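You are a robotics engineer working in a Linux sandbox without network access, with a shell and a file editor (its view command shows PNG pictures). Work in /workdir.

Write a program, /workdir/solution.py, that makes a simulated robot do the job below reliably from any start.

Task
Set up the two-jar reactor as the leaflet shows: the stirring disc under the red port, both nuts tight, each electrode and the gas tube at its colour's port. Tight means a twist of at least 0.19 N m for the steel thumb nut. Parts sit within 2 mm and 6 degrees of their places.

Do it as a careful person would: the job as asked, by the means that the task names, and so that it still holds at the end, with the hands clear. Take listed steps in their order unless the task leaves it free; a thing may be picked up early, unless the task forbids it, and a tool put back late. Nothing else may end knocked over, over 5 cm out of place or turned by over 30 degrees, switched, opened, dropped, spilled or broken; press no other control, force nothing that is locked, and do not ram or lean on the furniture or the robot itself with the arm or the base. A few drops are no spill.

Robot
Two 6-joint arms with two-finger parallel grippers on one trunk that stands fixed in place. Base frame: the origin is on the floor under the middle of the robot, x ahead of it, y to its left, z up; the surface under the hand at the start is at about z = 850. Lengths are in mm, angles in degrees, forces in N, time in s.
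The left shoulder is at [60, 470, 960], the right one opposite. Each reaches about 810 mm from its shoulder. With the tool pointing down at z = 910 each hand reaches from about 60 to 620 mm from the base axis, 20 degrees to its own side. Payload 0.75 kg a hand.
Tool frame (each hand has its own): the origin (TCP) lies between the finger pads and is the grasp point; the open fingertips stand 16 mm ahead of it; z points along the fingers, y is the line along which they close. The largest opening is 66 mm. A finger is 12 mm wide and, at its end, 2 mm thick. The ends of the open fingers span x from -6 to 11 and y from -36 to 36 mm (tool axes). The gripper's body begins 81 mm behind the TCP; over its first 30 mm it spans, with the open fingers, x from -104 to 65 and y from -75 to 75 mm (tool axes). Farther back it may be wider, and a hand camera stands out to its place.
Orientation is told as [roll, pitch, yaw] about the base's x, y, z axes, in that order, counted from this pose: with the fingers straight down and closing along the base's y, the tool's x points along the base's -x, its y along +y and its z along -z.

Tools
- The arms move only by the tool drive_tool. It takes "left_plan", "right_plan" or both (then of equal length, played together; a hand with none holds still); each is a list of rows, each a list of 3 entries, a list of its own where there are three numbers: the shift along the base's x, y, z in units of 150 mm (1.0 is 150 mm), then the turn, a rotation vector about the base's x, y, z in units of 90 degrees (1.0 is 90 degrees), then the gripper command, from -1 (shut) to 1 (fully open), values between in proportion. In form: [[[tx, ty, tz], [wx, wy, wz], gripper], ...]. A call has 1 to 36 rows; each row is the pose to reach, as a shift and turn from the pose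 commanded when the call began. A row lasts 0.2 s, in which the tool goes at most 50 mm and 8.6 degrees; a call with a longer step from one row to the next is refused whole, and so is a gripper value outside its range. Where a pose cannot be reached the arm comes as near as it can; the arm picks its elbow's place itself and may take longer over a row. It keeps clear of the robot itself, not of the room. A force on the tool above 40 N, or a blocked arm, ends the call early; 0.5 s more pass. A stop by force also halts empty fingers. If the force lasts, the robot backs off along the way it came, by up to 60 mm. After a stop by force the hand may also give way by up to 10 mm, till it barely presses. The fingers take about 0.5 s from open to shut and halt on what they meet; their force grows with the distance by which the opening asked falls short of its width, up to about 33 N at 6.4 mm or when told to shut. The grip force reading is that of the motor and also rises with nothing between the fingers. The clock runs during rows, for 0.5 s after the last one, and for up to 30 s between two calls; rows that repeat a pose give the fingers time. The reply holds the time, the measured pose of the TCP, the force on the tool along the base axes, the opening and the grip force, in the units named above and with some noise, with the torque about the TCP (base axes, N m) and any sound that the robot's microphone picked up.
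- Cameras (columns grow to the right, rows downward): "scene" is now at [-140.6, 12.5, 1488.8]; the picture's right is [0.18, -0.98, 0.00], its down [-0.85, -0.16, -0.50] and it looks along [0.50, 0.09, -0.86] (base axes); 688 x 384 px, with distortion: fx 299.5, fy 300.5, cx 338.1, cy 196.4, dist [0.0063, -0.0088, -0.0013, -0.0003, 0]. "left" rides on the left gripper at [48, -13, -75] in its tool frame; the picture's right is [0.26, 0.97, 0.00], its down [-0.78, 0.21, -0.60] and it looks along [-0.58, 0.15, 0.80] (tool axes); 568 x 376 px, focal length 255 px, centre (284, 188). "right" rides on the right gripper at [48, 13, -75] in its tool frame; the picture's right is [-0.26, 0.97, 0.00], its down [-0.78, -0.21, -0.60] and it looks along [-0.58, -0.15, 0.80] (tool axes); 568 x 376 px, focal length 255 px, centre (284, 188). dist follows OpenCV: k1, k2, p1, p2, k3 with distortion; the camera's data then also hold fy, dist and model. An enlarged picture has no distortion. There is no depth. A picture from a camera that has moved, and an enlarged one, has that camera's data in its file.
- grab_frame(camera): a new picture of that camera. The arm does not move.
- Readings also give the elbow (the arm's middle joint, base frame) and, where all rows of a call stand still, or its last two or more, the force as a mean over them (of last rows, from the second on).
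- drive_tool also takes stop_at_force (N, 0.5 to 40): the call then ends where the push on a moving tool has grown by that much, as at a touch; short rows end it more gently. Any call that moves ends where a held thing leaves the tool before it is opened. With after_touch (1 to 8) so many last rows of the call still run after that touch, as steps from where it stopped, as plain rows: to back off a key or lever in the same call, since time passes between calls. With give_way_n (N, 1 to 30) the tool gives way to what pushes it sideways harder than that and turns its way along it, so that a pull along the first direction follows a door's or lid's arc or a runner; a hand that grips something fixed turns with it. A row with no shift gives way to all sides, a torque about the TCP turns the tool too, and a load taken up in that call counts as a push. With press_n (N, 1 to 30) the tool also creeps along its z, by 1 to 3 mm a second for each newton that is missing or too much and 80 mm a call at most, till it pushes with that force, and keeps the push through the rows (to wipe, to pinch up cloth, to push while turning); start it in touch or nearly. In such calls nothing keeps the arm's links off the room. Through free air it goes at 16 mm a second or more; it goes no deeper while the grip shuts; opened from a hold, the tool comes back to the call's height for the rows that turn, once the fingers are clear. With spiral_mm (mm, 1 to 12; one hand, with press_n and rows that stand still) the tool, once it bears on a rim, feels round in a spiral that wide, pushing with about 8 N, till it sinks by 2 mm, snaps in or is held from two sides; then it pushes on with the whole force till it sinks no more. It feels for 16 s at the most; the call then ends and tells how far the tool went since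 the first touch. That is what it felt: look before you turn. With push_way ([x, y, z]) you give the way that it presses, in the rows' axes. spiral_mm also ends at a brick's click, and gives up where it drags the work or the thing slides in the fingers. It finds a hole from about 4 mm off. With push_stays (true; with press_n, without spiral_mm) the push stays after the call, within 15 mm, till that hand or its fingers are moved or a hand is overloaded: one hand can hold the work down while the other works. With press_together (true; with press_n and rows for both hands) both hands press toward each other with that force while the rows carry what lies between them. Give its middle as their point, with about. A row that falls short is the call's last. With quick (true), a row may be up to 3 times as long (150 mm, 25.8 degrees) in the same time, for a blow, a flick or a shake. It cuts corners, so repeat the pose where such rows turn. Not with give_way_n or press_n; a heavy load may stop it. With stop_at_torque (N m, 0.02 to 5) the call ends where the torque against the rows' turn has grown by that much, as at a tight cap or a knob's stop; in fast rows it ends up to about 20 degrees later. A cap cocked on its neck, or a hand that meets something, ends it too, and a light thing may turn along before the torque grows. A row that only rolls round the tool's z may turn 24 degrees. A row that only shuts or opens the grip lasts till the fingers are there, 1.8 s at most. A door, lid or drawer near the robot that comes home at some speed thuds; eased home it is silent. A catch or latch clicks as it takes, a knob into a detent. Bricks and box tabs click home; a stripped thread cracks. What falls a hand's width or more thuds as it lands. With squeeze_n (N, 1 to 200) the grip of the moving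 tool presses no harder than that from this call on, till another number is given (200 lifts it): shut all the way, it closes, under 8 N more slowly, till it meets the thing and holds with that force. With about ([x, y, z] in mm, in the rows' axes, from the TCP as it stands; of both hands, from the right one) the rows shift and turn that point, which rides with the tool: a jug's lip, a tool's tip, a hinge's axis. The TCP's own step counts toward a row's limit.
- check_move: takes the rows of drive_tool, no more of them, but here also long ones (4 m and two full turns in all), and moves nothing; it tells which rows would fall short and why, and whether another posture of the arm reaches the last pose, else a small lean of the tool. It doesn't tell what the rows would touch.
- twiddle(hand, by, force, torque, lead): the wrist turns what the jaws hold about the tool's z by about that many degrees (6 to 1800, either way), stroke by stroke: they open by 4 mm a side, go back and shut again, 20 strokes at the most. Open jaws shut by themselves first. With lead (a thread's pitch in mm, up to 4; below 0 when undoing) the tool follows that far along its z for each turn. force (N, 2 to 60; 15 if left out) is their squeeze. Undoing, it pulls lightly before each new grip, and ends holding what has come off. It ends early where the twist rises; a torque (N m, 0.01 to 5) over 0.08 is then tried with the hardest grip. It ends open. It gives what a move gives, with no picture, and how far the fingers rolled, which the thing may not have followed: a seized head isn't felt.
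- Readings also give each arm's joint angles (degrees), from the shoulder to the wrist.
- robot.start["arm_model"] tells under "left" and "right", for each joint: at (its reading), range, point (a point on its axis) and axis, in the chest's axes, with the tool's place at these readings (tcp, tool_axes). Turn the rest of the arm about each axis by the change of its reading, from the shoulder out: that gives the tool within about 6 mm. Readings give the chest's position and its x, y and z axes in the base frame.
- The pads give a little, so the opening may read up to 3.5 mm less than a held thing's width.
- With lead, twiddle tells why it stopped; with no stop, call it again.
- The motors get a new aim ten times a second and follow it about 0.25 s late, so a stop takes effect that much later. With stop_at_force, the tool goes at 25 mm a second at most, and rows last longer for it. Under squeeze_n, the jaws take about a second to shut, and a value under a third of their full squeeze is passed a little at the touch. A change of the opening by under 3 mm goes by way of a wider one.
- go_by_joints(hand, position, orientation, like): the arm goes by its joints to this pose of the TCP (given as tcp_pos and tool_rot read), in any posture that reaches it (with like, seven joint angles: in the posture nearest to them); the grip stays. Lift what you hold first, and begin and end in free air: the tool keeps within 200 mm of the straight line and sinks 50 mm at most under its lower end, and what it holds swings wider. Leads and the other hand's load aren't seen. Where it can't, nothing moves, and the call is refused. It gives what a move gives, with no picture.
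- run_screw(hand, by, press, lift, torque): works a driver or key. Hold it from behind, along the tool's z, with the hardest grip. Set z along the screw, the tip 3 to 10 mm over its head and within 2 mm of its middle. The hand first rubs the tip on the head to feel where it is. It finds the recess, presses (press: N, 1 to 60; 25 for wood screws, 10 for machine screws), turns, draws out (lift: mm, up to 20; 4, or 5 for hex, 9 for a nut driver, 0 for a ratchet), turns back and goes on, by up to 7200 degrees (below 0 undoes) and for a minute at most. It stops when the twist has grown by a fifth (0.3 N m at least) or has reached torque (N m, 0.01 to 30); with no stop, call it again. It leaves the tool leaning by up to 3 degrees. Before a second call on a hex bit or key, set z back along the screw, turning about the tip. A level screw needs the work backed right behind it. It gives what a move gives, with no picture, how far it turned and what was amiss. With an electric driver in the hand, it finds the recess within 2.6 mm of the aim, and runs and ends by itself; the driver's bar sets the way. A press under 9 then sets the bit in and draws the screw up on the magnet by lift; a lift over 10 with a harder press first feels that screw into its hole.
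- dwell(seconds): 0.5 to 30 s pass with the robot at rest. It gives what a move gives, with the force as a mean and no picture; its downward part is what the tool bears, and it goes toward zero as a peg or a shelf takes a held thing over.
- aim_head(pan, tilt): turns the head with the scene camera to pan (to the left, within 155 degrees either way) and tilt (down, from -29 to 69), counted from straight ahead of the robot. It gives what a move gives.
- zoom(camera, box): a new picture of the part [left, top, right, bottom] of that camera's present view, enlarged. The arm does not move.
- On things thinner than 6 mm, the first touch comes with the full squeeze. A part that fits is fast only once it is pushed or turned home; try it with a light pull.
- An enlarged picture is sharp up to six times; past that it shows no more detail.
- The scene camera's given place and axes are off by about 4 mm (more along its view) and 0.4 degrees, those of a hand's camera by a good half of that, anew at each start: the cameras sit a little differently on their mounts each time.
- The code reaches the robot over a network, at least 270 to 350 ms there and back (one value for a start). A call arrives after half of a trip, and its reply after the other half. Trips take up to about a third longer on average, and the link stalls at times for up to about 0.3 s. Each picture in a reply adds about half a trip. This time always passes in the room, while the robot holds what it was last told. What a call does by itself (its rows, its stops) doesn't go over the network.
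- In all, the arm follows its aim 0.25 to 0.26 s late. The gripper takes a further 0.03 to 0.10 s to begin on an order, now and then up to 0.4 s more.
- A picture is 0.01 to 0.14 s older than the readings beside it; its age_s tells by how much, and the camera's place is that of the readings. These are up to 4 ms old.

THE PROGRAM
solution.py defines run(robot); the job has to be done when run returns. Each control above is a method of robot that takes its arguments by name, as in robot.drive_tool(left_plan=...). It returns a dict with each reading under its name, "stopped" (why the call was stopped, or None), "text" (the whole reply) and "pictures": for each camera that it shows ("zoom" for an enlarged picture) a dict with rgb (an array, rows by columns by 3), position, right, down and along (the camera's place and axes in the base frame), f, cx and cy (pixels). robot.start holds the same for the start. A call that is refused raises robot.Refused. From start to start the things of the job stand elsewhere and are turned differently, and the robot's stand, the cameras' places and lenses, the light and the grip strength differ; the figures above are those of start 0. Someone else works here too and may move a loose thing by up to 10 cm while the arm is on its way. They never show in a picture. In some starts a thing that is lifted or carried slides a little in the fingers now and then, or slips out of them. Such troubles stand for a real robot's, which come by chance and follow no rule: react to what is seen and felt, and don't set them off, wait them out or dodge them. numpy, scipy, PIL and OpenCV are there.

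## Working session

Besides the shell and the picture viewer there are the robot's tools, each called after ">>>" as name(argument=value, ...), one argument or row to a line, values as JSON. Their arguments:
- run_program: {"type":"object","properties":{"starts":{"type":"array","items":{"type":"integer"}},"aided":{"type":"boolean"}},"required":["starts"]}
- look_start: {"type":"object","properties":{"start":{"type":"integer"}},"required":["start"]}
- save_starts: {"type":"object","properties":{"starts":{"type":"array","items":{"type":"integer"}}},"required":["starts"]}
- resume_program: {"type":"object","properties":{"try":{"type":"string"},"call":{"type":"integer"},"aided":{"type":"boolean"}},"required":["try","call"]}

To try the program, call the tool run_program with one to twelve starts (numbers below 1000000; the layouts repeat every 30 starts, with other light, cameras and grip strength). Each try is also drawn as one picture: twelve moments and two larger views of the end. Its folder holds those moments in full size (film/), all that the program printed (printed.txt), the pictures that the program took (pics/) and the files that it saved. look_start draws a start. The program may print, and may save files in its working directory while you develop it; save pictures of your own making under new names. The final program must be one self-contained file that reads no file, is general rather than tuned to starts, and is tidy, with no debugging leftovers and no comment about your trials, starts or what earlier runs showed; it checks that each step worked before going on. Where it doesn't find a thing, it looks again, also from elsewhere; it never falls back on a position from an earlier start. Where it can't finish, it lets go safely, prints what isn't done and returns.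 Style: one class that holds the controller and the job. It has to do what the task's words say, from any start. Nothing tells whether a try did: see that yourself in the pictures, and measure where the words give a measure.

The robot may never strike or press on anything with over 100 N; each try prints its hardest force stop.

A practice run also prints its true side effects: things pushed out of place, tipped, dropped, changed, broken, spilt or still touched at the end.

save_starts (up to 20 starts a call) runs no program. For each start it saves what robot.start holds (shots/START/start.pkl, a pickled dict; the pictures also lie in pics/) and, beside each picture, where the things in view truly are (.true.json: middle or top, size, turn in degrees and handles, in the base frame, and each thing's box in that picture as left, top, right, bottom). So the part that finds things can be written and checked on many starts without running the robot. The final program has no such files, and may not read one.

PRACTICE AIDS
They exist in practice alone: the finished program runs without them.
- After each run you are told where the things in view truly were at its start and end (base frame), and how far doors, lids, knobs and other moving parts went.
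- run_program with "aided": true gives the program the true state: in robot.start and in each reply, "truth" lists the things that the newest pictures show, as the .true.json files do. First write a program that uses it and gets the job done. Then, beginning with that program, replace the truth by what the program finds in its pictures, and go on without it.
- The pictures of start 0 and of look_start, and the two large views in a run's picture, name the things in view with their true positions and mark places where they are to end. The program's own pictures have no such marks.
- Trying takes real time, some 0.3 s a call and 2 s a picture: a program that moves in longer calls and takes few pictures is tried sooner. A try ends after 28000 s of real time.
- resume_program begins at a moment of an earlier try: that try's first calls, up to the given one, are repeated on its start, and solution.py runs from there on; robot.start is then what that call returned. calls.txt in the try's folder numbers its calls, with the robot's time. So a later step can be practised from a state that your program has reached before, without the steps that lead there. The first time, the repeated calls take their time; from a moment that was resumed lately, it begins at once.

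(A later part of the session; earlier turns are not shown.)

```bash
cd /workdir; cat src/c_vision.py
```

```text
# ---------------------------------------------------------------- fitting outlines to pictures

DIRECTIONS = compass(8)[:, :2, X].astype(np.float32)


def view_of(picture, pose):
    """A picture with its lens, its camera's pose and what hides things in it."""
    return Record(rgb=picture['rgb'], focal=picture['f'], pose=pose, covers=[], maps={},
                  centre=np.array([picture['cx'], picture['cy']]))


def told_pose(picture):
    return framed(np.c_[picture['right'], picture['down'], picture['along']], picture['position'])


def project(view, points):
    axes = view.pose[:3, :3].T
    local = axes @ points.reshape(-1, 3).T - axes @ view.pose[:3, 3:]
    pixels = view.focal * local[:2] / np.maximum(local[2], 1) + view.centre[:, None]
    return pixels.T.reshape(points.shape[:-1] + (2,))


def in_frame(view, pixels, border=3):
    return ((pixels > border) & (pixels < np.array(view.rgb.shape[1::-1]) - border)).all(-1)


def edge_field(rgb, blur):
    """Squared colour gradient as a vector of twice its angle, so that its sign doesn't count."""
    smooth = cv2.GaussianBlur(np.sqrt(rgb.astype(np.float32) + 8), (0, 0), blur)
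    gx, gy = (cv2.Scharr(smooth, cv2.CV_32F, k, 1 - k, scale=1 / 32) for k in (1, 0))
    add = np.ones((1, 3), np.float32)
    return np.dstack([cv2.transform(gx * gx - gy * gy, add), cv2.transform(2 * gx * gy, add)])


def edges(view, blur):
    """The view's edge field in units of its grain."""
    if blur not in view.maps:
        field = edge_field(view.rgb, blur)
        view.maps[blur] = field / (6 * np.median(norm(field[::3, ::3], axis=2)) + 1e-4 / blur ** 2)
    return view.maps[blur]


def softened(field):
    """An edge field in which all clear edges count alike."""
    return field / (np.hypot(field[..., :1], field[..., 1:]) + 2)


def doubled(normals):
    x, y = normals[..., 0], normals[..., 1]
    return np.stack([x * x - y * y, 2 * x * y], -1)


def sample(image, pixels, method=cv2.INTER_LINEAR):
    pixels = pixels.astype(np.float32)
    return cv2.remap(image, pixels[..., 0], pixels[..., 1], method)


def posed_outline(bodies, eye):
    points, tangents = [], []
    for b in bodies:
        p, t = outline(b.solids, point(inv(b.pose), *eye))
        points.append(carry(b.pose, p))
        tangents.append(t @ b.pose[:3, :3].T)
    return np.vstack(points), np.vstack(tangents)


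def contour(view, bodies, others=()):
    """Points and tangents of the bodies' outlines that show in the view."""
    eye = view.pose[:3, 3]
    points, tangents = posed_outline(bodies, eye)
    shown = in_frame(view, project(view, points))
    shown[shown] = ~hidden([*bodies, *others, *view.covers], eye, points[shown])
    return points[shown], tangents[shown]


def pixel_normals(view, points, tangents):
    pixels = project(view, points)
    along = unit(project(view, points + .01 * tangents) - pixels)
    return pixels, along[..., ::-1] * [-1, 1]


def edge_peaks(view, pixels, normals, reach, blur):
    """Offsets and strengths of the edges that cross the normals within reach."""
    steps = np.arange(-reach, reach + .1, .5)
    field = sample(edges(view, blur), pixels[:, None] + steps[:, None] * normals[:, None],
                   cv2.INTER_CUBIC)
    across = (field * doubled(normals)[:, None]).sum(2)
    before, at, after = across[:, :-2], across[:, 1:-1], across[:, 2:]
    peak = (at > before) & (at >= after) & (at > .75 * norm(field[:, 1:-1], axis=2))
    offset = steps[1:-1] + .25 * (before - after) / np.minimum(before - 2 * at + after, -1e-9)
    at = np.where(peak, at, 0)
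    return np.where(peak, offset, 0), at / (at + 1.5) * (1 + .15 * np.log1p(at ** .5))


def edges_within(view, reach):
    """For each of 8 directions, the clearest edge across it within reach pixels."""
    if ('within', reach) not in view.maps:
        field = softened(edges(view, 1.))
        planes = np.maximum(DIRECTIONS @ field.reshape(-1, 2).T, 0).reshape(8, *field.shape[:2])
        form = cv2.getStructuringElement(cv2.MORPH_ELLIPSE, (2 * reach + 1,) * 2)
        planes = np.array([cv2.dilate(plane ** 2, form) for plane in planes])
        planes -= .4 * planes.mean(0)
        planes[:, [0, -1]] = planes[:, :, [0, -1]] = planes.mean()
        view.maps['within', reach] = planes
    return view.maps['within', reach]


def pixel_slopes(view, points, normals, pivot):
    """How far each pixel moves along its normal when the points shift and turn about pivot."""
    local = (points - view.pose[:3, 3]) @ view.pose[:3, :3]
    ray = np.c_[normals, -(normals * local[:, :2]).sum(1) / local[:, 2]] * view.focal / local[:, 2:]
    ray = ray @ view.pose[:3, :3].T
    return np.c_[ray, np.cross(points - pivot, ray)]


def motion(step, pivot):
    return nudged(shift(*pivot), step) @ shift(*-pivot)


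def moved(bodies, T):
    return [body(b.name, b.solids, T @ b.pose) for b in bodies]


def leaders(points, apart, most):
    """The indices of the first few points that keep apart from each other."""
    rest, chosen = np.arange(len(points)), []
    while len(rest) and len(chosen) < most:
        chosen.append(rest[0])
        rest = rest[norm(points[rest] - points[rest[0]], axis=1) > apart]
    return chosen


def rough_steps(view, bodies, pivot, cov, others=()):
    """Searches the view for the bodies as far as cov allows, with ever narrower tolerance."""
    points, tangents = contour(view, bodies, others)
    if len(points) < 8:
        return np.zeros((1, 6))
    dice = np.random.default_rng(0)
    keep = dice.permutation(len(points))[:250]
    points, normals = points[keep], pixel_normals(view, points[keep], tangents[keep])[1]
    direction = (doubled(normals) @ DIRECTIONS.T).argmax(1)
    root = np.linalg.cholesky(cov)
    slopes = pixel_slopes(view, points, normals, pivot) @ root / len(points) ** .5
    sizes, ways = np.linalg.svd(slopes, full_matrices=False)[1:]
    best, scatter = np.zeros((1, 6)), np.full(6, 1.2)
    for reach in (9, 6, 4, 3, 2, 1):
        if reach > max(sizes[0], 1):
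            continue
        count = int(min(60 * len(best) ** .5 * np.maximum(2 * scatter * sizes / reach, 1).prod(), 5000))
        tries = np.r_[best, np.resize(best, (count, 6)) + scatter * dice.normal(size=(count, 6))]
        steps = tries @ ways @ root.T
        turns = Rotation.from_rotvec(steps[:, 3:]).as_matrix()
        pixels = project(view, (points - pivot) @ turns.swapaxes(1, 2) + steps[:, None, :3] + pivot)
        u, v = (np.clip(pixels[..., k] + .5, 0, view.rgb.shape[1 - k] - 1).astype(int) for k in (0, 1))
        score = edges_within(view, reach)[direction, v, u].mean(1) - .002 * (tries ** 2).sum(1)
        tries = tries[np.argsort(-score)]
        best = np.r_[tries[leaders(tries * sizes, 3, 6)], tries[:5 * reach]]
        scatter = np.minimum(.4 * reach / sizes, .6)
    return best[leaders(best * sizes, 3, 5)] @ ways @ root.T


FINE = ((4, 1.), (2.5, 1.), (1.5, .7))
COARSE = ((5, 1.2),) + FINE


def fit(views, bodies, pivot, cov, others=(), step=np.zeros(6), rounds=FINE):
    """The rigid step about pivot that lays the bodies' outlines on the views' edges.

    cov tells how far off the bodies may be. The result holds the step, its covariance, the share
    of the outline that lies on an edge, and the number of outline points in view.
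    """
    prior = inv(cov)
    for reach, blur in rounds:
        T = motion(step, pivot)
        found = []
        for view in views:
            points, tangents = contour(view, moved(bodies, T), others)
            if len(points):
                pixels, normals = pixel_normals(view, points, tangents)
                found.append((view, carry(inv(T), points), pixels, normals,
                              *edge_peaks(view, pixels, normals, reach + 1, blur)))
        for width in reach * np.array([.7, .5, .35]):
            T = motion(step, pivot)
            weight, pull, matched, count = prior.copy(), -prior @ step, 0., 0
            for view, points, pixels, normals, offsets, strengths in found:
                points = carry(T, points)
                misses = offsets - ((project(view, points) - pixels) * normals).sum(1)[:, None]
                trust = strengths / (1 + (misses / width) ** 2) ** 2
                pick = np.arange(len(points)), trust.argmax(1)
                slopes = pixel_slopes(view, points, normals, pivot + step[:3])
                weighted = slopes.T * trust[pick] / (4 * width) ** 2
                weight += weighted @ slopes
                pull += weighted @ misses[pick]
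                near = abs(misses[pick]) < max(1, view.focal / 700)
                matched += np.minimum(strengths[pick], 1) @ near
                count += len(points)
            step = step + np.linalg.solve(weight, pull)
    return Record(step=step, cov=inv(weight), score=matched / max(count, 1), count=count)


def search(views, bodies, pivot, cov, others=()):
    """Like fit, for bodies that may be many pixels off in the first view."""
    options = []
    for step in rough_steps(views[0], bodies, pivot, cov, others):
        options.append(fit(views, bodies, pivot, cov, others, step, COARSE))
        if options[-1].score > .68:
            break
    return max(options, key=lambda found: found.score - .004 * found.step @ inv(cov) @ found.step)


def votes(view, bodies, spots, tile, shades=(), most=60):
    """The share of the bodies' outline that lies on edges when they are shifted to each spot."""
    if 'soft' not in view.maps:
        view.maps['soft'] = softened(edges(view, 1.))
    shares = np.zeros(len(spots))
    tiles = spots[:, :2] // tile @ [1, 1000]
    for here in (tiles == k for k in np.unique(tiles)):
        centre = spots[here].mean(0)
        eye = view.pose[:3, 3] - centre
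        points, tangents = posed_outline(bodies, eye)
        shown = np.flatnonzero(~hidden([*bodies, *shades], eye, points))
        shown = shown[np.linspace(0, len(shown) - 1, min(most, len(shown))).astype(int)]
        normals = doubled(pixel_normals(view, points[shown] + centre, tangents[shown])[1])
        pixels = project(view, points[shown] + spots[here, None])
        shares[here] = np.einsum('ijk,jk->i', sample(view.maps['soft'], pixels), normals) / len(shown)
    return shares


def board_place(view, bodies, shades):
    """Where the work frame's origin lies in the base frame, by a view of the scene camera."""
    spots = np.stack(np.meshgrid(np.arange(150, 620, 5.), np.arange(-300, 400, 5.), MAT_HEIGHT),
                     -1).reshape(-1, 3)
    origin = spots[votes(view, bodies, spots, 120, shades, 500).argmax()]
    T = shift(*origin)
    found = fit([view], moved(bodies, T), origin, spread((5, 5, 3), .4), moved(shades, T))
    return origin + found.step[:3], found.score


# ---------------------------------------------------------------- finding the loose parts

def grid(xs, ys, step, height=0.):
    x, y = np.meshgrid(np.arange(*xs, step), np.arange(*ys, step))
    return np.c_[x.ravel(), y.ravel(), np.full(x.size, height)]


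def past_mat(spots):
    """How far spots lie outside the mat, and the way out across its nearest edge."""
    over = spots @ MAT.normals[[0, 1, 3, 4]].T - MAT.bounds[[0, 1, 3, 4]]
    return over.max(-1), MAT.normals[[0, 1, 3, 4]][over.argmax(-1)]


def free_ground(terrain, step, room):
    """Spots on the mat and on the table around it with that much room about them."""
    spots = grid((-110, 300), (-520, 600), step)
    spots[:, Z] = np.where(past_mat(spots)[0] < 0, 0, TABLE)
    return spots[clearance(terrain, spots * [1, 1, 0] + 2 * UP) >= min(room, MARGINS[-1])]


def in_sight(view, points, things):
    """Which points the view shows from near enough and steeply enough."""
    eye = view.pose[:3, 3]
    distance = norm(eye - points, axis=1)
    shown = (in_frame(view, project(view, points), 8) & (distance < 420)
             & (eye[Z] - points[:, Z] > .55 * distance))
    shown[shown] = ~hidden([*things, *view.covers], eye, points[shown])
    return shown


def near_colour(view, points, colour, reach):
    """Which points show within reach of a patch of that colour."""
    hsv = cv2.cvtColor(view.rgb, cv2.COLOR_RGB2HSV)
    mask = sum(cv2.inRange(hsv, low, high) for low, high in COLOURS[colour])
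    mask = cv2.morphologyEx(mask, cv2.MORPH_OPEN, np.ones((2, 2), np.uint8))
    apart = cv2.distanceTransform((mask == 0).astype(np.uint8), cv2.DIST_L2, 3)
    u, v = np.clip(project(view, points).round().astype(int), 0, np.array(mask.shape[::-1]) - 1).T
    return apart[v, u] < reach * view.focal / norm(points - view.pose[:3, 3], axis=1) + 1


def resting_poses(name, fallen):
    """The ways in which a part may stand or lie with its mark over the origin."""
    look = LOOKS[name]
    headings = compass(18 if name in ('jar', 'bushing') else 90)
    if fallen:
        return headings @ shift(z=look.lying) @ spin(Y, np.pi / 2) @ shift(*-look.mark)
    return headings @ shift(*-look.mark[:2]) if name == 'lid' else np.eye(4)[None]


def hints(view, name, spots, poses, things):
    """The places and poses at which the view may show a part, the likeliest first."""
    look = LOOKS[name]
    marks = spots + point(poses[0], *look.mark)
    likely = in_sight(view, marks, [])
    if look.colour:
        likely[likely] = near_colour(view, marks[likely], look.colour, look.reach)
    spots, marks = spots[likely], marks[likely]
    shares = np.array([votes(view, [part(name, pose)], spots, 80) for pose in poses])
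    best = shares.max(0)
    order = np.argsort(-best)[:(best > look.hint).sum()]
    order = order[in_sight(view, marks[order], things)]
    found = []
    for k in order[leaders(spots[order], .7 * GRIPS[name].width, 4)]:
        found.append(part(name, shift(*spots[k]) @ poses[shares[:, k].argmax()]))
        found[-1].share = best[k]
    return found


def leanings(thing):
    """The poses that a thing may have at its place: lying any way round, or leaning off the mat."""
    if thing.name == 'bushing' and lean(thing.pose) > 45:
        centre = shift(*middle(thing))
        return centre @ compass(16) @ inv(centre) @ thing.pose
    foot = skin(thing.solids[:1], 8)[:, X].max()
    spot = thing.pose[:3, 3]
    over, outward = past_mat(spot)
    if thing.name not in ('jar', 'collar', 'disc') or not -8 < over < foot + 3:
        return [thing.pose]
    over = np.clip(over, 0, foot)
    slope = -TABLE / (foot + over)
    tipped = np.r_[0, 0, -slope * over, slope * np.cross(UP, outward)]
    flat = shift(*spot[:2])
    return flat, shift(z=TABLE) @ flat, nudged(flat, tipped)


def matched(view, thing, others, doubt):
    """The best fit of a resting thing to a close view, no farther off than about doubt."""
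    options = []
    for guess in (part(thing.name, pose) for pose in leanings(thing)):
        centre = middle(guess)
        tipped = 2 < lean(guess.pose) < 45
        cov = spread((doubt, doubt, 1.2 if tipped else .6), (5, 5, 2) if tipped else (.6, .6, 6))
        found = search([view], [guess], centre, cov, others)
        found.pose = motion(found.step, centre) @ guess.pose
        options.append(found)
    return max(options, key=lambda found: found.score)


def convincing(view, name, found):
    """Whether a fit shows that the part is there."""
    look = LOOKS[name]
    mark = carry(found.pose, look.mark[None])
    return (found.count > 25 and found.score > look.match
            and (not look.colour or near_colour(view, mark, look.colour, look.reach)[0]))
```

```bash
cd /workdir; cat src/d_robot.py
```

```text
# ---------------------------------------------------------------- the robot at work

class Trouble(Exception):
    """A step didn't go as it should."""


class Reactor:
    """Drives the two arms through the steps of the leaflet."""

    def __init__(self, robot):
        self.robot = robot
        self.reply = robot.start
        self.arms = [self.new_arm(name) for name in SIDES]
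        self.board = body('board', BOARD)
        self.stand = body('stand', STAND)
        self.shades = [body('rack', RACK_SHADE), body('leaflet', LEAFLET, LEAFLET_POSE)]
        self.ground = np.full(CELLS, TABLE, np.float32)
        self.mapped = None, None
        self.unknown = [body('unknown', [block((-100, -400, 0), (130, 480, 135))])]
        self.loose = []
        self.placed = []
        self.todo = list(STEPS)
        self.spots = self.likely = self.wish = None
        self.unrest = 0
        self.dice = np.random.default_rng(0)
        self.note(robot.start)
        for arm in self.arms:
            picture = robot.start['pictures'][arm.name]
            arm.aim = arm.read
            arm.told_mount = inv(shift(*arm.shoulder) @ arm.read) @ told_pose(picture)

    def new_arm(self, name):
        start = self.robot.start
        shoulder = np.add(start['chest position'], start['arm_model'][name]['point'][1])
        return Record(name=name, side=SIDES[name], shoulder=shoulder, base=None, read=None,
                      errors=np.zeros(39), cov=np.diag(ERROR_SIZES ** 2), seen_at=np.zeros(6),
                      mount=camera_mount(SIDES[name]), tip=np.eye(4), opening=WIDEST,
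                      width=WIDEST, force=np.zeros(3), lag=np.zeros(6), held=None, parked=False,
                      calibrated=False)

    # ------------------------------------------------------------ readings and the arms' model

    def note(self, reply):
        self.reply = reply
        for arm in self.arms:
            turn = Rotation.from_euler('xyz', reply[arm.name + '_tool_rot'], degrees=True)
            place = reply[arm.name + '_tcp_pos'] - arm.shoulder
            arm.read = framed(turn.as_matrix() @ DOWN[:3, :3], place)
            arm.width = reply[arm.name + '_grip_width']
            arm.force = np.array(reply[arm.name + '_wrist_force'])
            arm.twist = -arm.read[:3, Z] @ reply[arm.name + '_wrist_torque']
        return reply

    def tool(self, arm, joints=None):
        """Where the tool truly is in the work frame, now or at these joint readings."""
        joints = inverse(arm.read) if joints is None else joints
        return arm.base @ forward(joints, arm.errors)[0] @ arm.tip

    def rough_joints(self, arm, tools):
        return inverse(inv(arm.base @ shift(*arm.errors[SHIFTS][:3])) @ tools) - arm.errors[OFFSETS]

    def joints_for(self, arm, tool):
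        """The joint readings at which the tool truly has this pose."""
        joints = self.rough_joints(arm, tool)
        goal = inv(arm.base) @ tool @ inv(arm.tip)
        scale = np.array([1, 1, 1, 200, 200, 200])
        for _ in range(6):
            pose, slopes = forward(joints, arm.errors)
            J = slopes[:, OFFSETS] * scale[:, None]
            joints = joints + np.linalg.solve(J.T @ J + 30 * np.eye(6),
                                              J.T @ (gap(goal, pose) * scale))
        return joints

    def reading_for(self, arm, tool):
        return forward(self.joints_for(arm, tool))[0]

    # ------------------------------------------------------------ moving

    def drive(self, arm, steps, **options):
        """One call with a row for each step, a shift and a turn from the pose last commanded."""
        rows = [[list(step[:3] / 150), list(step[3:] / (90 * DEG)), 2 * arm.opening / WIDEST - 1]
                for step in steps]
        self.note(self.robot.drive_tool(**{arm.name + '_plan': rows}, **options))
        arm.aim = arm.read if self.reply['stopped'] else nudged(arm.aim, steps[-1])
        return self.reply['stopped']

    def send(self, arm, path, rest=0, eager=10, **options):
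        """Drives through poses as the arm reads them; tells why it was stopped, if it was.

        A joint trails its command by FRICTION_LAG, so one that turns round gets that much extra,
        the sooner the more eager the move is.
        """
        path = list(path) + [path[-1]] * rest
        while path:
            joints = start = inverse(arm.read)
            steps, lag = [], arm.lag
            for pose in path[:36]:
                if steps and norm(gap(pose, arm.read)[3:]) > 120 * DEG:
                    break
                lag = np.clip(lag + eager * (inverse(pose) - joints), -FRICTION_LAG, FRICTION_LAG)
                joints = inverse(pose)
                steps.append(gap(forward(joints + lag - arm.lag)[0], arm.read))
            del path[:len(steps)]
            stopped = self.drive(arm, steps, **options)
            end = inverse(arm.read)
            short = np.where(abs(end - start) > .5 * DEG, 0, joints - end)
            arm.lag = np.clip(lag + short, -FRICTION_LAG, FRICTION_LAG)
            if stopped:
                return stopped
            if path:
                path = stepped(straight(arm.read, path[0]), 30) + path[1:]
        return None

    def glide(self, arm, goal, pace=25, **options):
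        """Moves the tool straight to goal, by pace mm a row at the most."""
        path = stepped(straight(arm.read, self.reading_for(arm, goal)), pace)
        return self.send(arm, path, **options)

    def settle(self, arm, goal, across=1., along=1.5, tries=5, pace=12):
        """Glides to goal again and again, till friction has left the tool near enough to it."""
        for _ in range(tries):
            miss = gap(goal, self.tool(arm))
            if norm(miss[:2]) < across and abs(miss[Z]) < along and norm(miss[3:]) < 1.5 * DEG:
                return True
            if self.glide(arm, goal, pace, eager=10 if norm(miss[:3]) > 3 else .7):
                break
        return False

    def grip(self, arm, opening, **options):
        arm.opening = float(np.clip(opening, 0, WIDEST))
        self.drive(arm, [np.zeros(6)] * 2, **options)

    def terrain(self, without=None, things=None):
        """The height map of the things as they stand, or of those given."""
        things = things or [self.stand, *self.unknown, *self.loose, *self.placed]
        things = [b for b in things if b is not without]
        key = [b.pose.round(1).tolist() for b in things]
        if key != self.mapped[0]:
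            self.mapped = key, widened(piled(self.ground, things))
        return self.mapped[1]

    def strain(self, arm, tools):
        """How ill the arm takes these tool poses: 0 at ease, infinite out of reach."""
        joints = self.rough_joints(arm, tools)
        low, high = JOINT_RANGE
        spare = np.minimum(joints - low, high - joints) / DEG
        spare[..., 2] -= np.maximum(-arm.errors[2], 0) / DEG
        cost = (np.maximum(1 - spare / [20, 15, 25, 90, 30, 40], 0) ** 2) @ [9, 9, 12, 9, 12, 9]
        return np.where(spare.min(-1) < 0, np.inf, cost)

    def posture_cost(self, arm, tools, opening, terrain):
        """Strain and lack of room at each of these tool poses."""
        cost = self.strain(arm, tools)
        possible = np.isfinite(cost)
        points, wish = hand_points(opening)
        room = clearance(terrain, carry(tools[possible], points), .6 * (wish - 4))
        share = np.minimum(room / wish, 1).min(-1, initial=1)
        cost[possible] += np.where(share < .3, np.inf, 80 * (1 - share) ** 2)
        return cost

    def climb(self, arm, tool, height):
        """The way from a pose up to a height, drawn in where the arm's reach demands it."""
        wrist = point(tool, z=-LINKS[5, Z]) - arm.base[:3, 3]
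        reach = max(norm(wrist), EASY_REACH)

        def way(t):
            rise = t * max(height - tool[Z, 3], 0)
            excess = norm(wrist[:2]) - max(reach ** 2 - (wrist[Z] + rise) ** 2, 0) ** .5
            return shift(*-max(excess, 0) * unit(wrist[:2]), rise) @ tool
        return way

    def climbing_room(self, arm, tool, height, points, terrain):
        """The least room of the points where that way leaves the vertical."""
        tools = np.array(list(map(self.climb(arm, tool, height), np.linspace(0, 1, 16))))
        tools = tools[norm(tools[:, :2, 3] - tool[:2, 3], axis=1) > 1]
        return clearance(terrain, carry(tools, points)).min(initial=MARGINS[-1])

    def travel(self, arm, goal, pace=35):
        """Takes the tool to goal over everything that stands in the way."""
        if arm.parked:
            for other in self.arms:
                if other is not arm:
                    self.park(other)
        arm.parked = False
        terrain = self.terrain()
        points = hand_points(max(arm.opening, arm.width))[0]
        if arm.held:
            points = np.r_[points, carry(arm.held.pose, skin(arm.held.solids, 8))]

        def room(tools):
            spots = carry(np.array(tools), points)
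            return sum(clearance(terrain, spots, below).min() for below in (0, 8, 20))

        start = self.tool(arm)
        wanted = min(room([start]), room([goal]))
        best = None
        for height in np.arange(min(start[Z, 3], goal[Z, 3]), 360, 20):
            up, down = self.climb(arm, start, height), self.climb(arm, goal, height)
            first, last = self.joints_for(arm, up(1)), self.joints_for(arm, down(1))
            swing = np.linspace(first, last, 3 + int(abs(last - first).max() / .06))
            tools = [self.tool(arm, q) for q in swing]
            length = norm(np.diff([t[:3, 3] for t in tools], axis=0), axis=1).sum()
            lack = (3 * MARGINS[-1] if length > 60 else wanted) - room(tools)
            if best is None or lack < best[0]:
                best = lack, up, first, last, down
            if lack <= 0:
                break
        _, up, first, last, down = best
        path = (stepped(lambda t: self.reading_for(arm, up(t)), pace, 0)
                + stepped(lambda t: forward(first + t * (last - first))[0], pace)
                + stepped(lambda t: self.reading_for(arm, down(1 - t)), pace * .7, 0))
        stopped = self.send(arm, path)
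        if stopped:
            raise Trouble('the %s arm was stopped on its way' % arm.name)

    def park(self, arm, ahead=270, out=30):
        """Takes the hand up and out to its own side."""
        if not arm.parked:
            self.travel(arm, arm.base @ shift(ahead, out * arm.side, 210) @ DOWN)
            arm.parked = True

    # ------------------------------------------------------------ looking

    def picture(self, arm, points=None, margin=0):
        """A view of the hand's camera; with points, enlarged to them and a margin round them."""
        if points is None:
            picture = self.robot.grab_frame(camera=arm.name)['pictures'][arm.name]
            arm.read = shift(*-arm.shoulder) @ told_pose(picture) @ inv(arm.told_mount)
        else:
            whole = view_of(self.robot.start['pictures'][arm.name], self.tool(arm) @ arm.mount)
            size = np.array(whole.rgb.shape[1::-1])
            pixels = project(whole, carry(shift(*point(compass(4), margin).T), points))
            pixels = np.clip(pixels.reshape(-1, 2), 0, size)
            half = size * np.clip(((np.ptp(pixels, axis=0) + 14) / size).max(), 1 / 6, 1) / 2
            middle = np.clip((pixels.min(0) + pixels.max(0)) / 2, half, size - half)
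            box = np.clip(np.r_[middle - half, middle + half], 0, np.r_[size, size])
            picture = self.robot.zoom(camera=arm.name, box=box.tolist())['pictures']['zoom']
        return self.aimed(arm, view_of(picture, None))

    def aimed(self, arm, view):
        """The view with its pose and its covers set from where the hand now is."""
        tool = self.tool(arm)
        view.pose = tool @ arm.mount
        view.covers = [body('fingers', finger_covers(arm.width), tool)]
        return view

    def landmarks(self):
        return [self.board, self.stand] + [b for b in self.placed if b.name == 'lid']

    def things(self, *without):
        """The things that can't be seen through."""
        every = [self.board, self.stand, *self.shades, *self.loose, *self.placed]
        return [b for b in every if b.name != 'jar' and not any(b is w for w in without)]

    def look(self, arm):
        """Takes a picture and calibrates the arm by the board and the stand in it."""
        view = self.picture(arm)
        joints = inverse(arm.read)
        keep = np.ones(39)
        keep[REMAINDER] = np.exp(-norm(joints - arm.seen_at) / .5)
        arm.errors = arm.errors * keep
        arm.cov = arm.cov * np.outer(keep, keep) + np.diag((1 - keep ** 2) * ERROR_SIZES ** 2)
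        arm.seen_at = joints

        view = self.aimed(arm, view)
        pose, slopes = forward(joints, arm.errors)
        pose = arm.base @ pose
        expected = slopes @ arm.cov @ slopes.T
        marks = self.landmarks()
        others = self.things(*marks) + (moved([arm.held], self.tool(arm)) if arm.held else [])
        found = search([view], marks, pose[:3, 3], expected, others)
        view.found = found
        if found.count > 40 and found.score > (.5 if arm.calibrated else .62):
            arm.calibrated = True
            seen = inv(arm.base) @ inv(motion(found.step, pose[:3, 3])) @ pose
            before = arm.errors
            for _ in range(3):
                pose, slopes = forward(joints, arm.errors)
                gain = arm.cov @ slopes.T @ inv(slopes @ arm.cov @ slopes.T)
                arm.errors = before + gain @ (gap(seen, pose) + slopes @ (arm.errors - before))
            gained = np.eye(39) - gain @ slopes
            arm.cov = gained @ arm.cov @ gained.T + gain @ found.cov @ gain.T
        return self.aimed(arm, view)

    def find_fingers(self, arm, views):
        """Learns from views with the fingers open where the fingertips lie from the camera."""
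        nominal = camera_mount(arm.side)
        views = [Record(**{**vars(view), 'pose': nominal, 'covers': []}) for view in views]
        fingers = [body('fingers', finger_edges(arm.width))]
        found = search(views, fingers, nominal[:3, 3], spread(2.2, .15))
        arm.tip = motion(found.step, nominal[:3, 3])
        arm.mount = inv(arm.tip) @ nominal
        self.trace('fingers', found)
        return found.score > .6

    def vantage(self, arm, target, distance, like=DOWN):
        """A free tool pose, turned much like like, that points at target from that far."""
        yaws, tilts = np.meshgrid(np.arange(-180, 180, 15) * DEG, np.arange(-40, 61, 10) * DEG)
        turns = np.r_[[framed(like[:3, :3], (0, 0, 0))],
                      spin(Z, yaws.ravel()) @ spin(Y, -tilts.ravel()) @ DOWN]
        unlike = Rotation.from_matrix(turns[:, :3, :3] @ like[:3, :3].T).magnitude() / DEG
        terrain, things = self.terrain(), self.things()
        options = []
        for farther in (0, 30, 70):
            tools = shift(*target) @ turns @ shift(z=-distance - farther)
            cost = self.posture_cost(arm, shift(z=-8) @ tools, WIDEST, terrain)
            cost += unlike / 4 + (lean(turns @ DOWN) / 15) ** 2 + farther / 8
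            options += [(c, tool) for c, tool in zip(cost, tools) if np.isfinite(c)]
        options.sort(key=lambda option: option[0])
        for _, tool in options[:150]:
            eye = (tool @ arm.mount)[:3, 3]
            if not hidden(things, eye, np.array([target + 22 * unit(eye - target)]))[0]:
                return tool
        if not options:
            raise Trouble('the %s hand has no place to look from' % arm.name)
        return options[0][1]

    def find_stand(self):
        """Sets the work frame from the scene camera, with the hands out of its way."""
        for arm in self.arms:
            arm.base = shift(*arm.shoulder - [350, 0, MAT_HEIGHT])
            self.glide(arm, self.climb(arm, self.tool(arm), 300)(1), 30)
        height, width = self.robot.start['pictures']['scene']['rgb'].shape[:2]
        for ahead, out in ((270, 30), (200, 200), (300, -120)):
            for arm in self.arms:
                arm.parked = False
                self.park(arm, ahead, out)
            picture = self.robot.zoom(camera='scene', box=[0, 0, width, height])['pictures']['zoom']
            view = view_of(picture, told_pose(picture))
            origin, score = board_place(view, [self.board, self.stand], self.shades)
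            self.trace('board', origin, score)
            if score > .25:
                break
        else:
            raise Trouble('the set-up board is not in view')
        for arm in self.arms:
            arm.base = shift(*arm.shoulder - origin)
        bases = [body('base', [tube(105, -110, -50), tube(70, -50, 60)], arm.base)
                 for arm in self.arms]
        self.ground = piled(self.ground, [self.board, self.shades[1], *bases])
        self.spots = np.r_[free_ground(self.terrain(things=[self.stand]), 16, 6),
                           grid((30, 110), (-370, -150), 16, RACK_TOP)] + 12 * UP
        self.likely = np.exp(-np.maximum(past_mat(self.spots)[0], 0) / 70)
        self.wish = self.likely.copy()

    def calibrate(self, arm):
        """Shows the stand to the hand's camera from several sides."""
        views = []
        for x, y in ((0, 50), (-55, 130), (40, 250), (60, 60), (-40, 0), (0, 120), (0, -40)):
            self.travel(arm, self.vantage(arm, np.array([x, y * arm.side, 0.]), 200))
            views.append(self.scan(arm))
            if len(views) > 2 and arm.calibrated and self.find_fingers(arm, views):
                return
        raise Trouble('the %s hand does not see the stand' % arm.name)

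    # ------------------------------------------------------------ finding the parts

    def missing(self, name):
        """Whether fewer of these parts are known than are still needed."""
        return sum(s.name == name for s in self.todo) > sum(b.name == name for b in self.loose)

    def recognise(self, arm, thing, doubt):
        """Takes an enlarged picture of a thing and, if it is there, corrects its pose."""
        view = self.picture(arm, extent(thing), 2 * doubt)
        found = matched(view, thing, self.things(thing), doubt)
        found.good = convincing(view, thing.name, found)
        if found.good:
            thing.pose = found.pose
        self.trace('see_' + thing.name, view, [part(thing.name, found.pose)], found, found.good, found.pose, getattr(thing, 'share', ''))
        return found

    def vacant(self, name, spots):
        """At which spots such a part could stand without running into one that is known."""
        free = np.ones(spots.shape[:-1], bool)
        for b in self.loose:
            if b.name not in LONG_PARTS:
                least = (GRIPS[b.name].width + GRIPS[name].width * (name != 'lid')) / 2 - 4
                free &= norm(spots[..., :2] - middle(b)[:2], axis=-1) > least
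        return free

    def guesses(self, view, name, lying):
        """Where the view may show such a part, apart from the things that are known."""
        spots = np.empty((0, 3)) if lying else np.reshape(SLOTS.get(name, []), (-1, 3))
        if lying or name not in (*PORTS, 'bridge'):
            terrain = self.terrain(things=[self.stand, *self.loose, *self.placed])
            room = 0 if name == 'lid' else .3 * GRIPS[name].width
            spots = np.r_[spots, free_ground(terrain, 2 if room < 10 else 3, room)]
        spots = spots[self.vacant(name, spots)]
        return hints(view, name, spots, resting_poses(name, lying), self.things())

    def scan(self, arm, fallen=False):
        """Takes a picture, and a closer one of each place where it may show a missing part."""
        view = self.look(arm)
        if arm.calibrated:
            for name, look in LOOKS.items():
                for lying in (False, True) if fallen and look.lying else (False,):
                    for guess in self.guesses(view, name, lying) if self.missing(name) else ():
                        if (self.missing(name) and self.recognise(arm, guess, 3).good
                                and self.vacant(name, middle(guess))):
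                            self.loose.append(guess)
            self.wish[in_sight(view, self.spots, self.things())] *= .25
        return view

    def outlooks(self):
        """Poses of the hands over the table, the spots that each one shows, and its ease."""
        turns = spin(Z, np.arange(-90, 91, 45)[:, None] * DEG) @ spin(Y, np.array([15, -5, -30]) * DEG)
        places = shift(*grid((-140, 221), (-480, 541), 60, 195).T)
        tools = (places[:, None, None] @ turns @ DOWN).reshape(-1, 4, 4)
        terrain, things = self.terrain(), self.things()
        options = []
        for arm in self.arms:
            view = view_of(self.robot.start['pictures'][arm.name], None)
            costs = self.posture_cost(arm, shift(z=-10) @ tools, WIDEST, terrain)
            for tool, cost in zip(tools[costs < 8], costs[costs < 8]):
                view.pose = tool @ arm.mount
                view.covers = [body('fingers', finger_covers(WIDEST), tool)]
                options.append((arm, tool, in_sight(view, self.spots, things), 1 - cost / 30))
        return map(np.array, zip(*options))

    def look_for(self, names, fallen=True):
        """Looks from one place after another, where most is yet unseen, till the parts are found."""
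        if not any(map(self.missing, names)):
            return
        arms, tools, shown, ease = self.outlooks()
        rarity = (shown.sum(0) + 5.) ** -.5
        for count in range(24):
            if count == 5:
                fallen, self.wish = True, self.wish + self.likely / 2
            busy = np.array([.6 if arm.parked else 1 for arm in arms])
            k = (shown @ (self.wish * rarity) * ease * busy).argmax()
            ease[k] = 0
            arms[k].opening = WIDEST
            self.travel(arms[k], tools[k])
            self.scan(arms[k], fallen)
            if not any(map(self.missing, names)):
                return

    def forget(self, thing):
        """Notes that a thing isn't where it was, so that it is looked for round there first."""
        self.loose = [b for b in self.loose if b is not thing]
        apart = norm(self.spots[:, :2] - middle(thing)[:2], axis=1)
        self.wish = np.exp(-apart / 60) + .02 * self.likely
```

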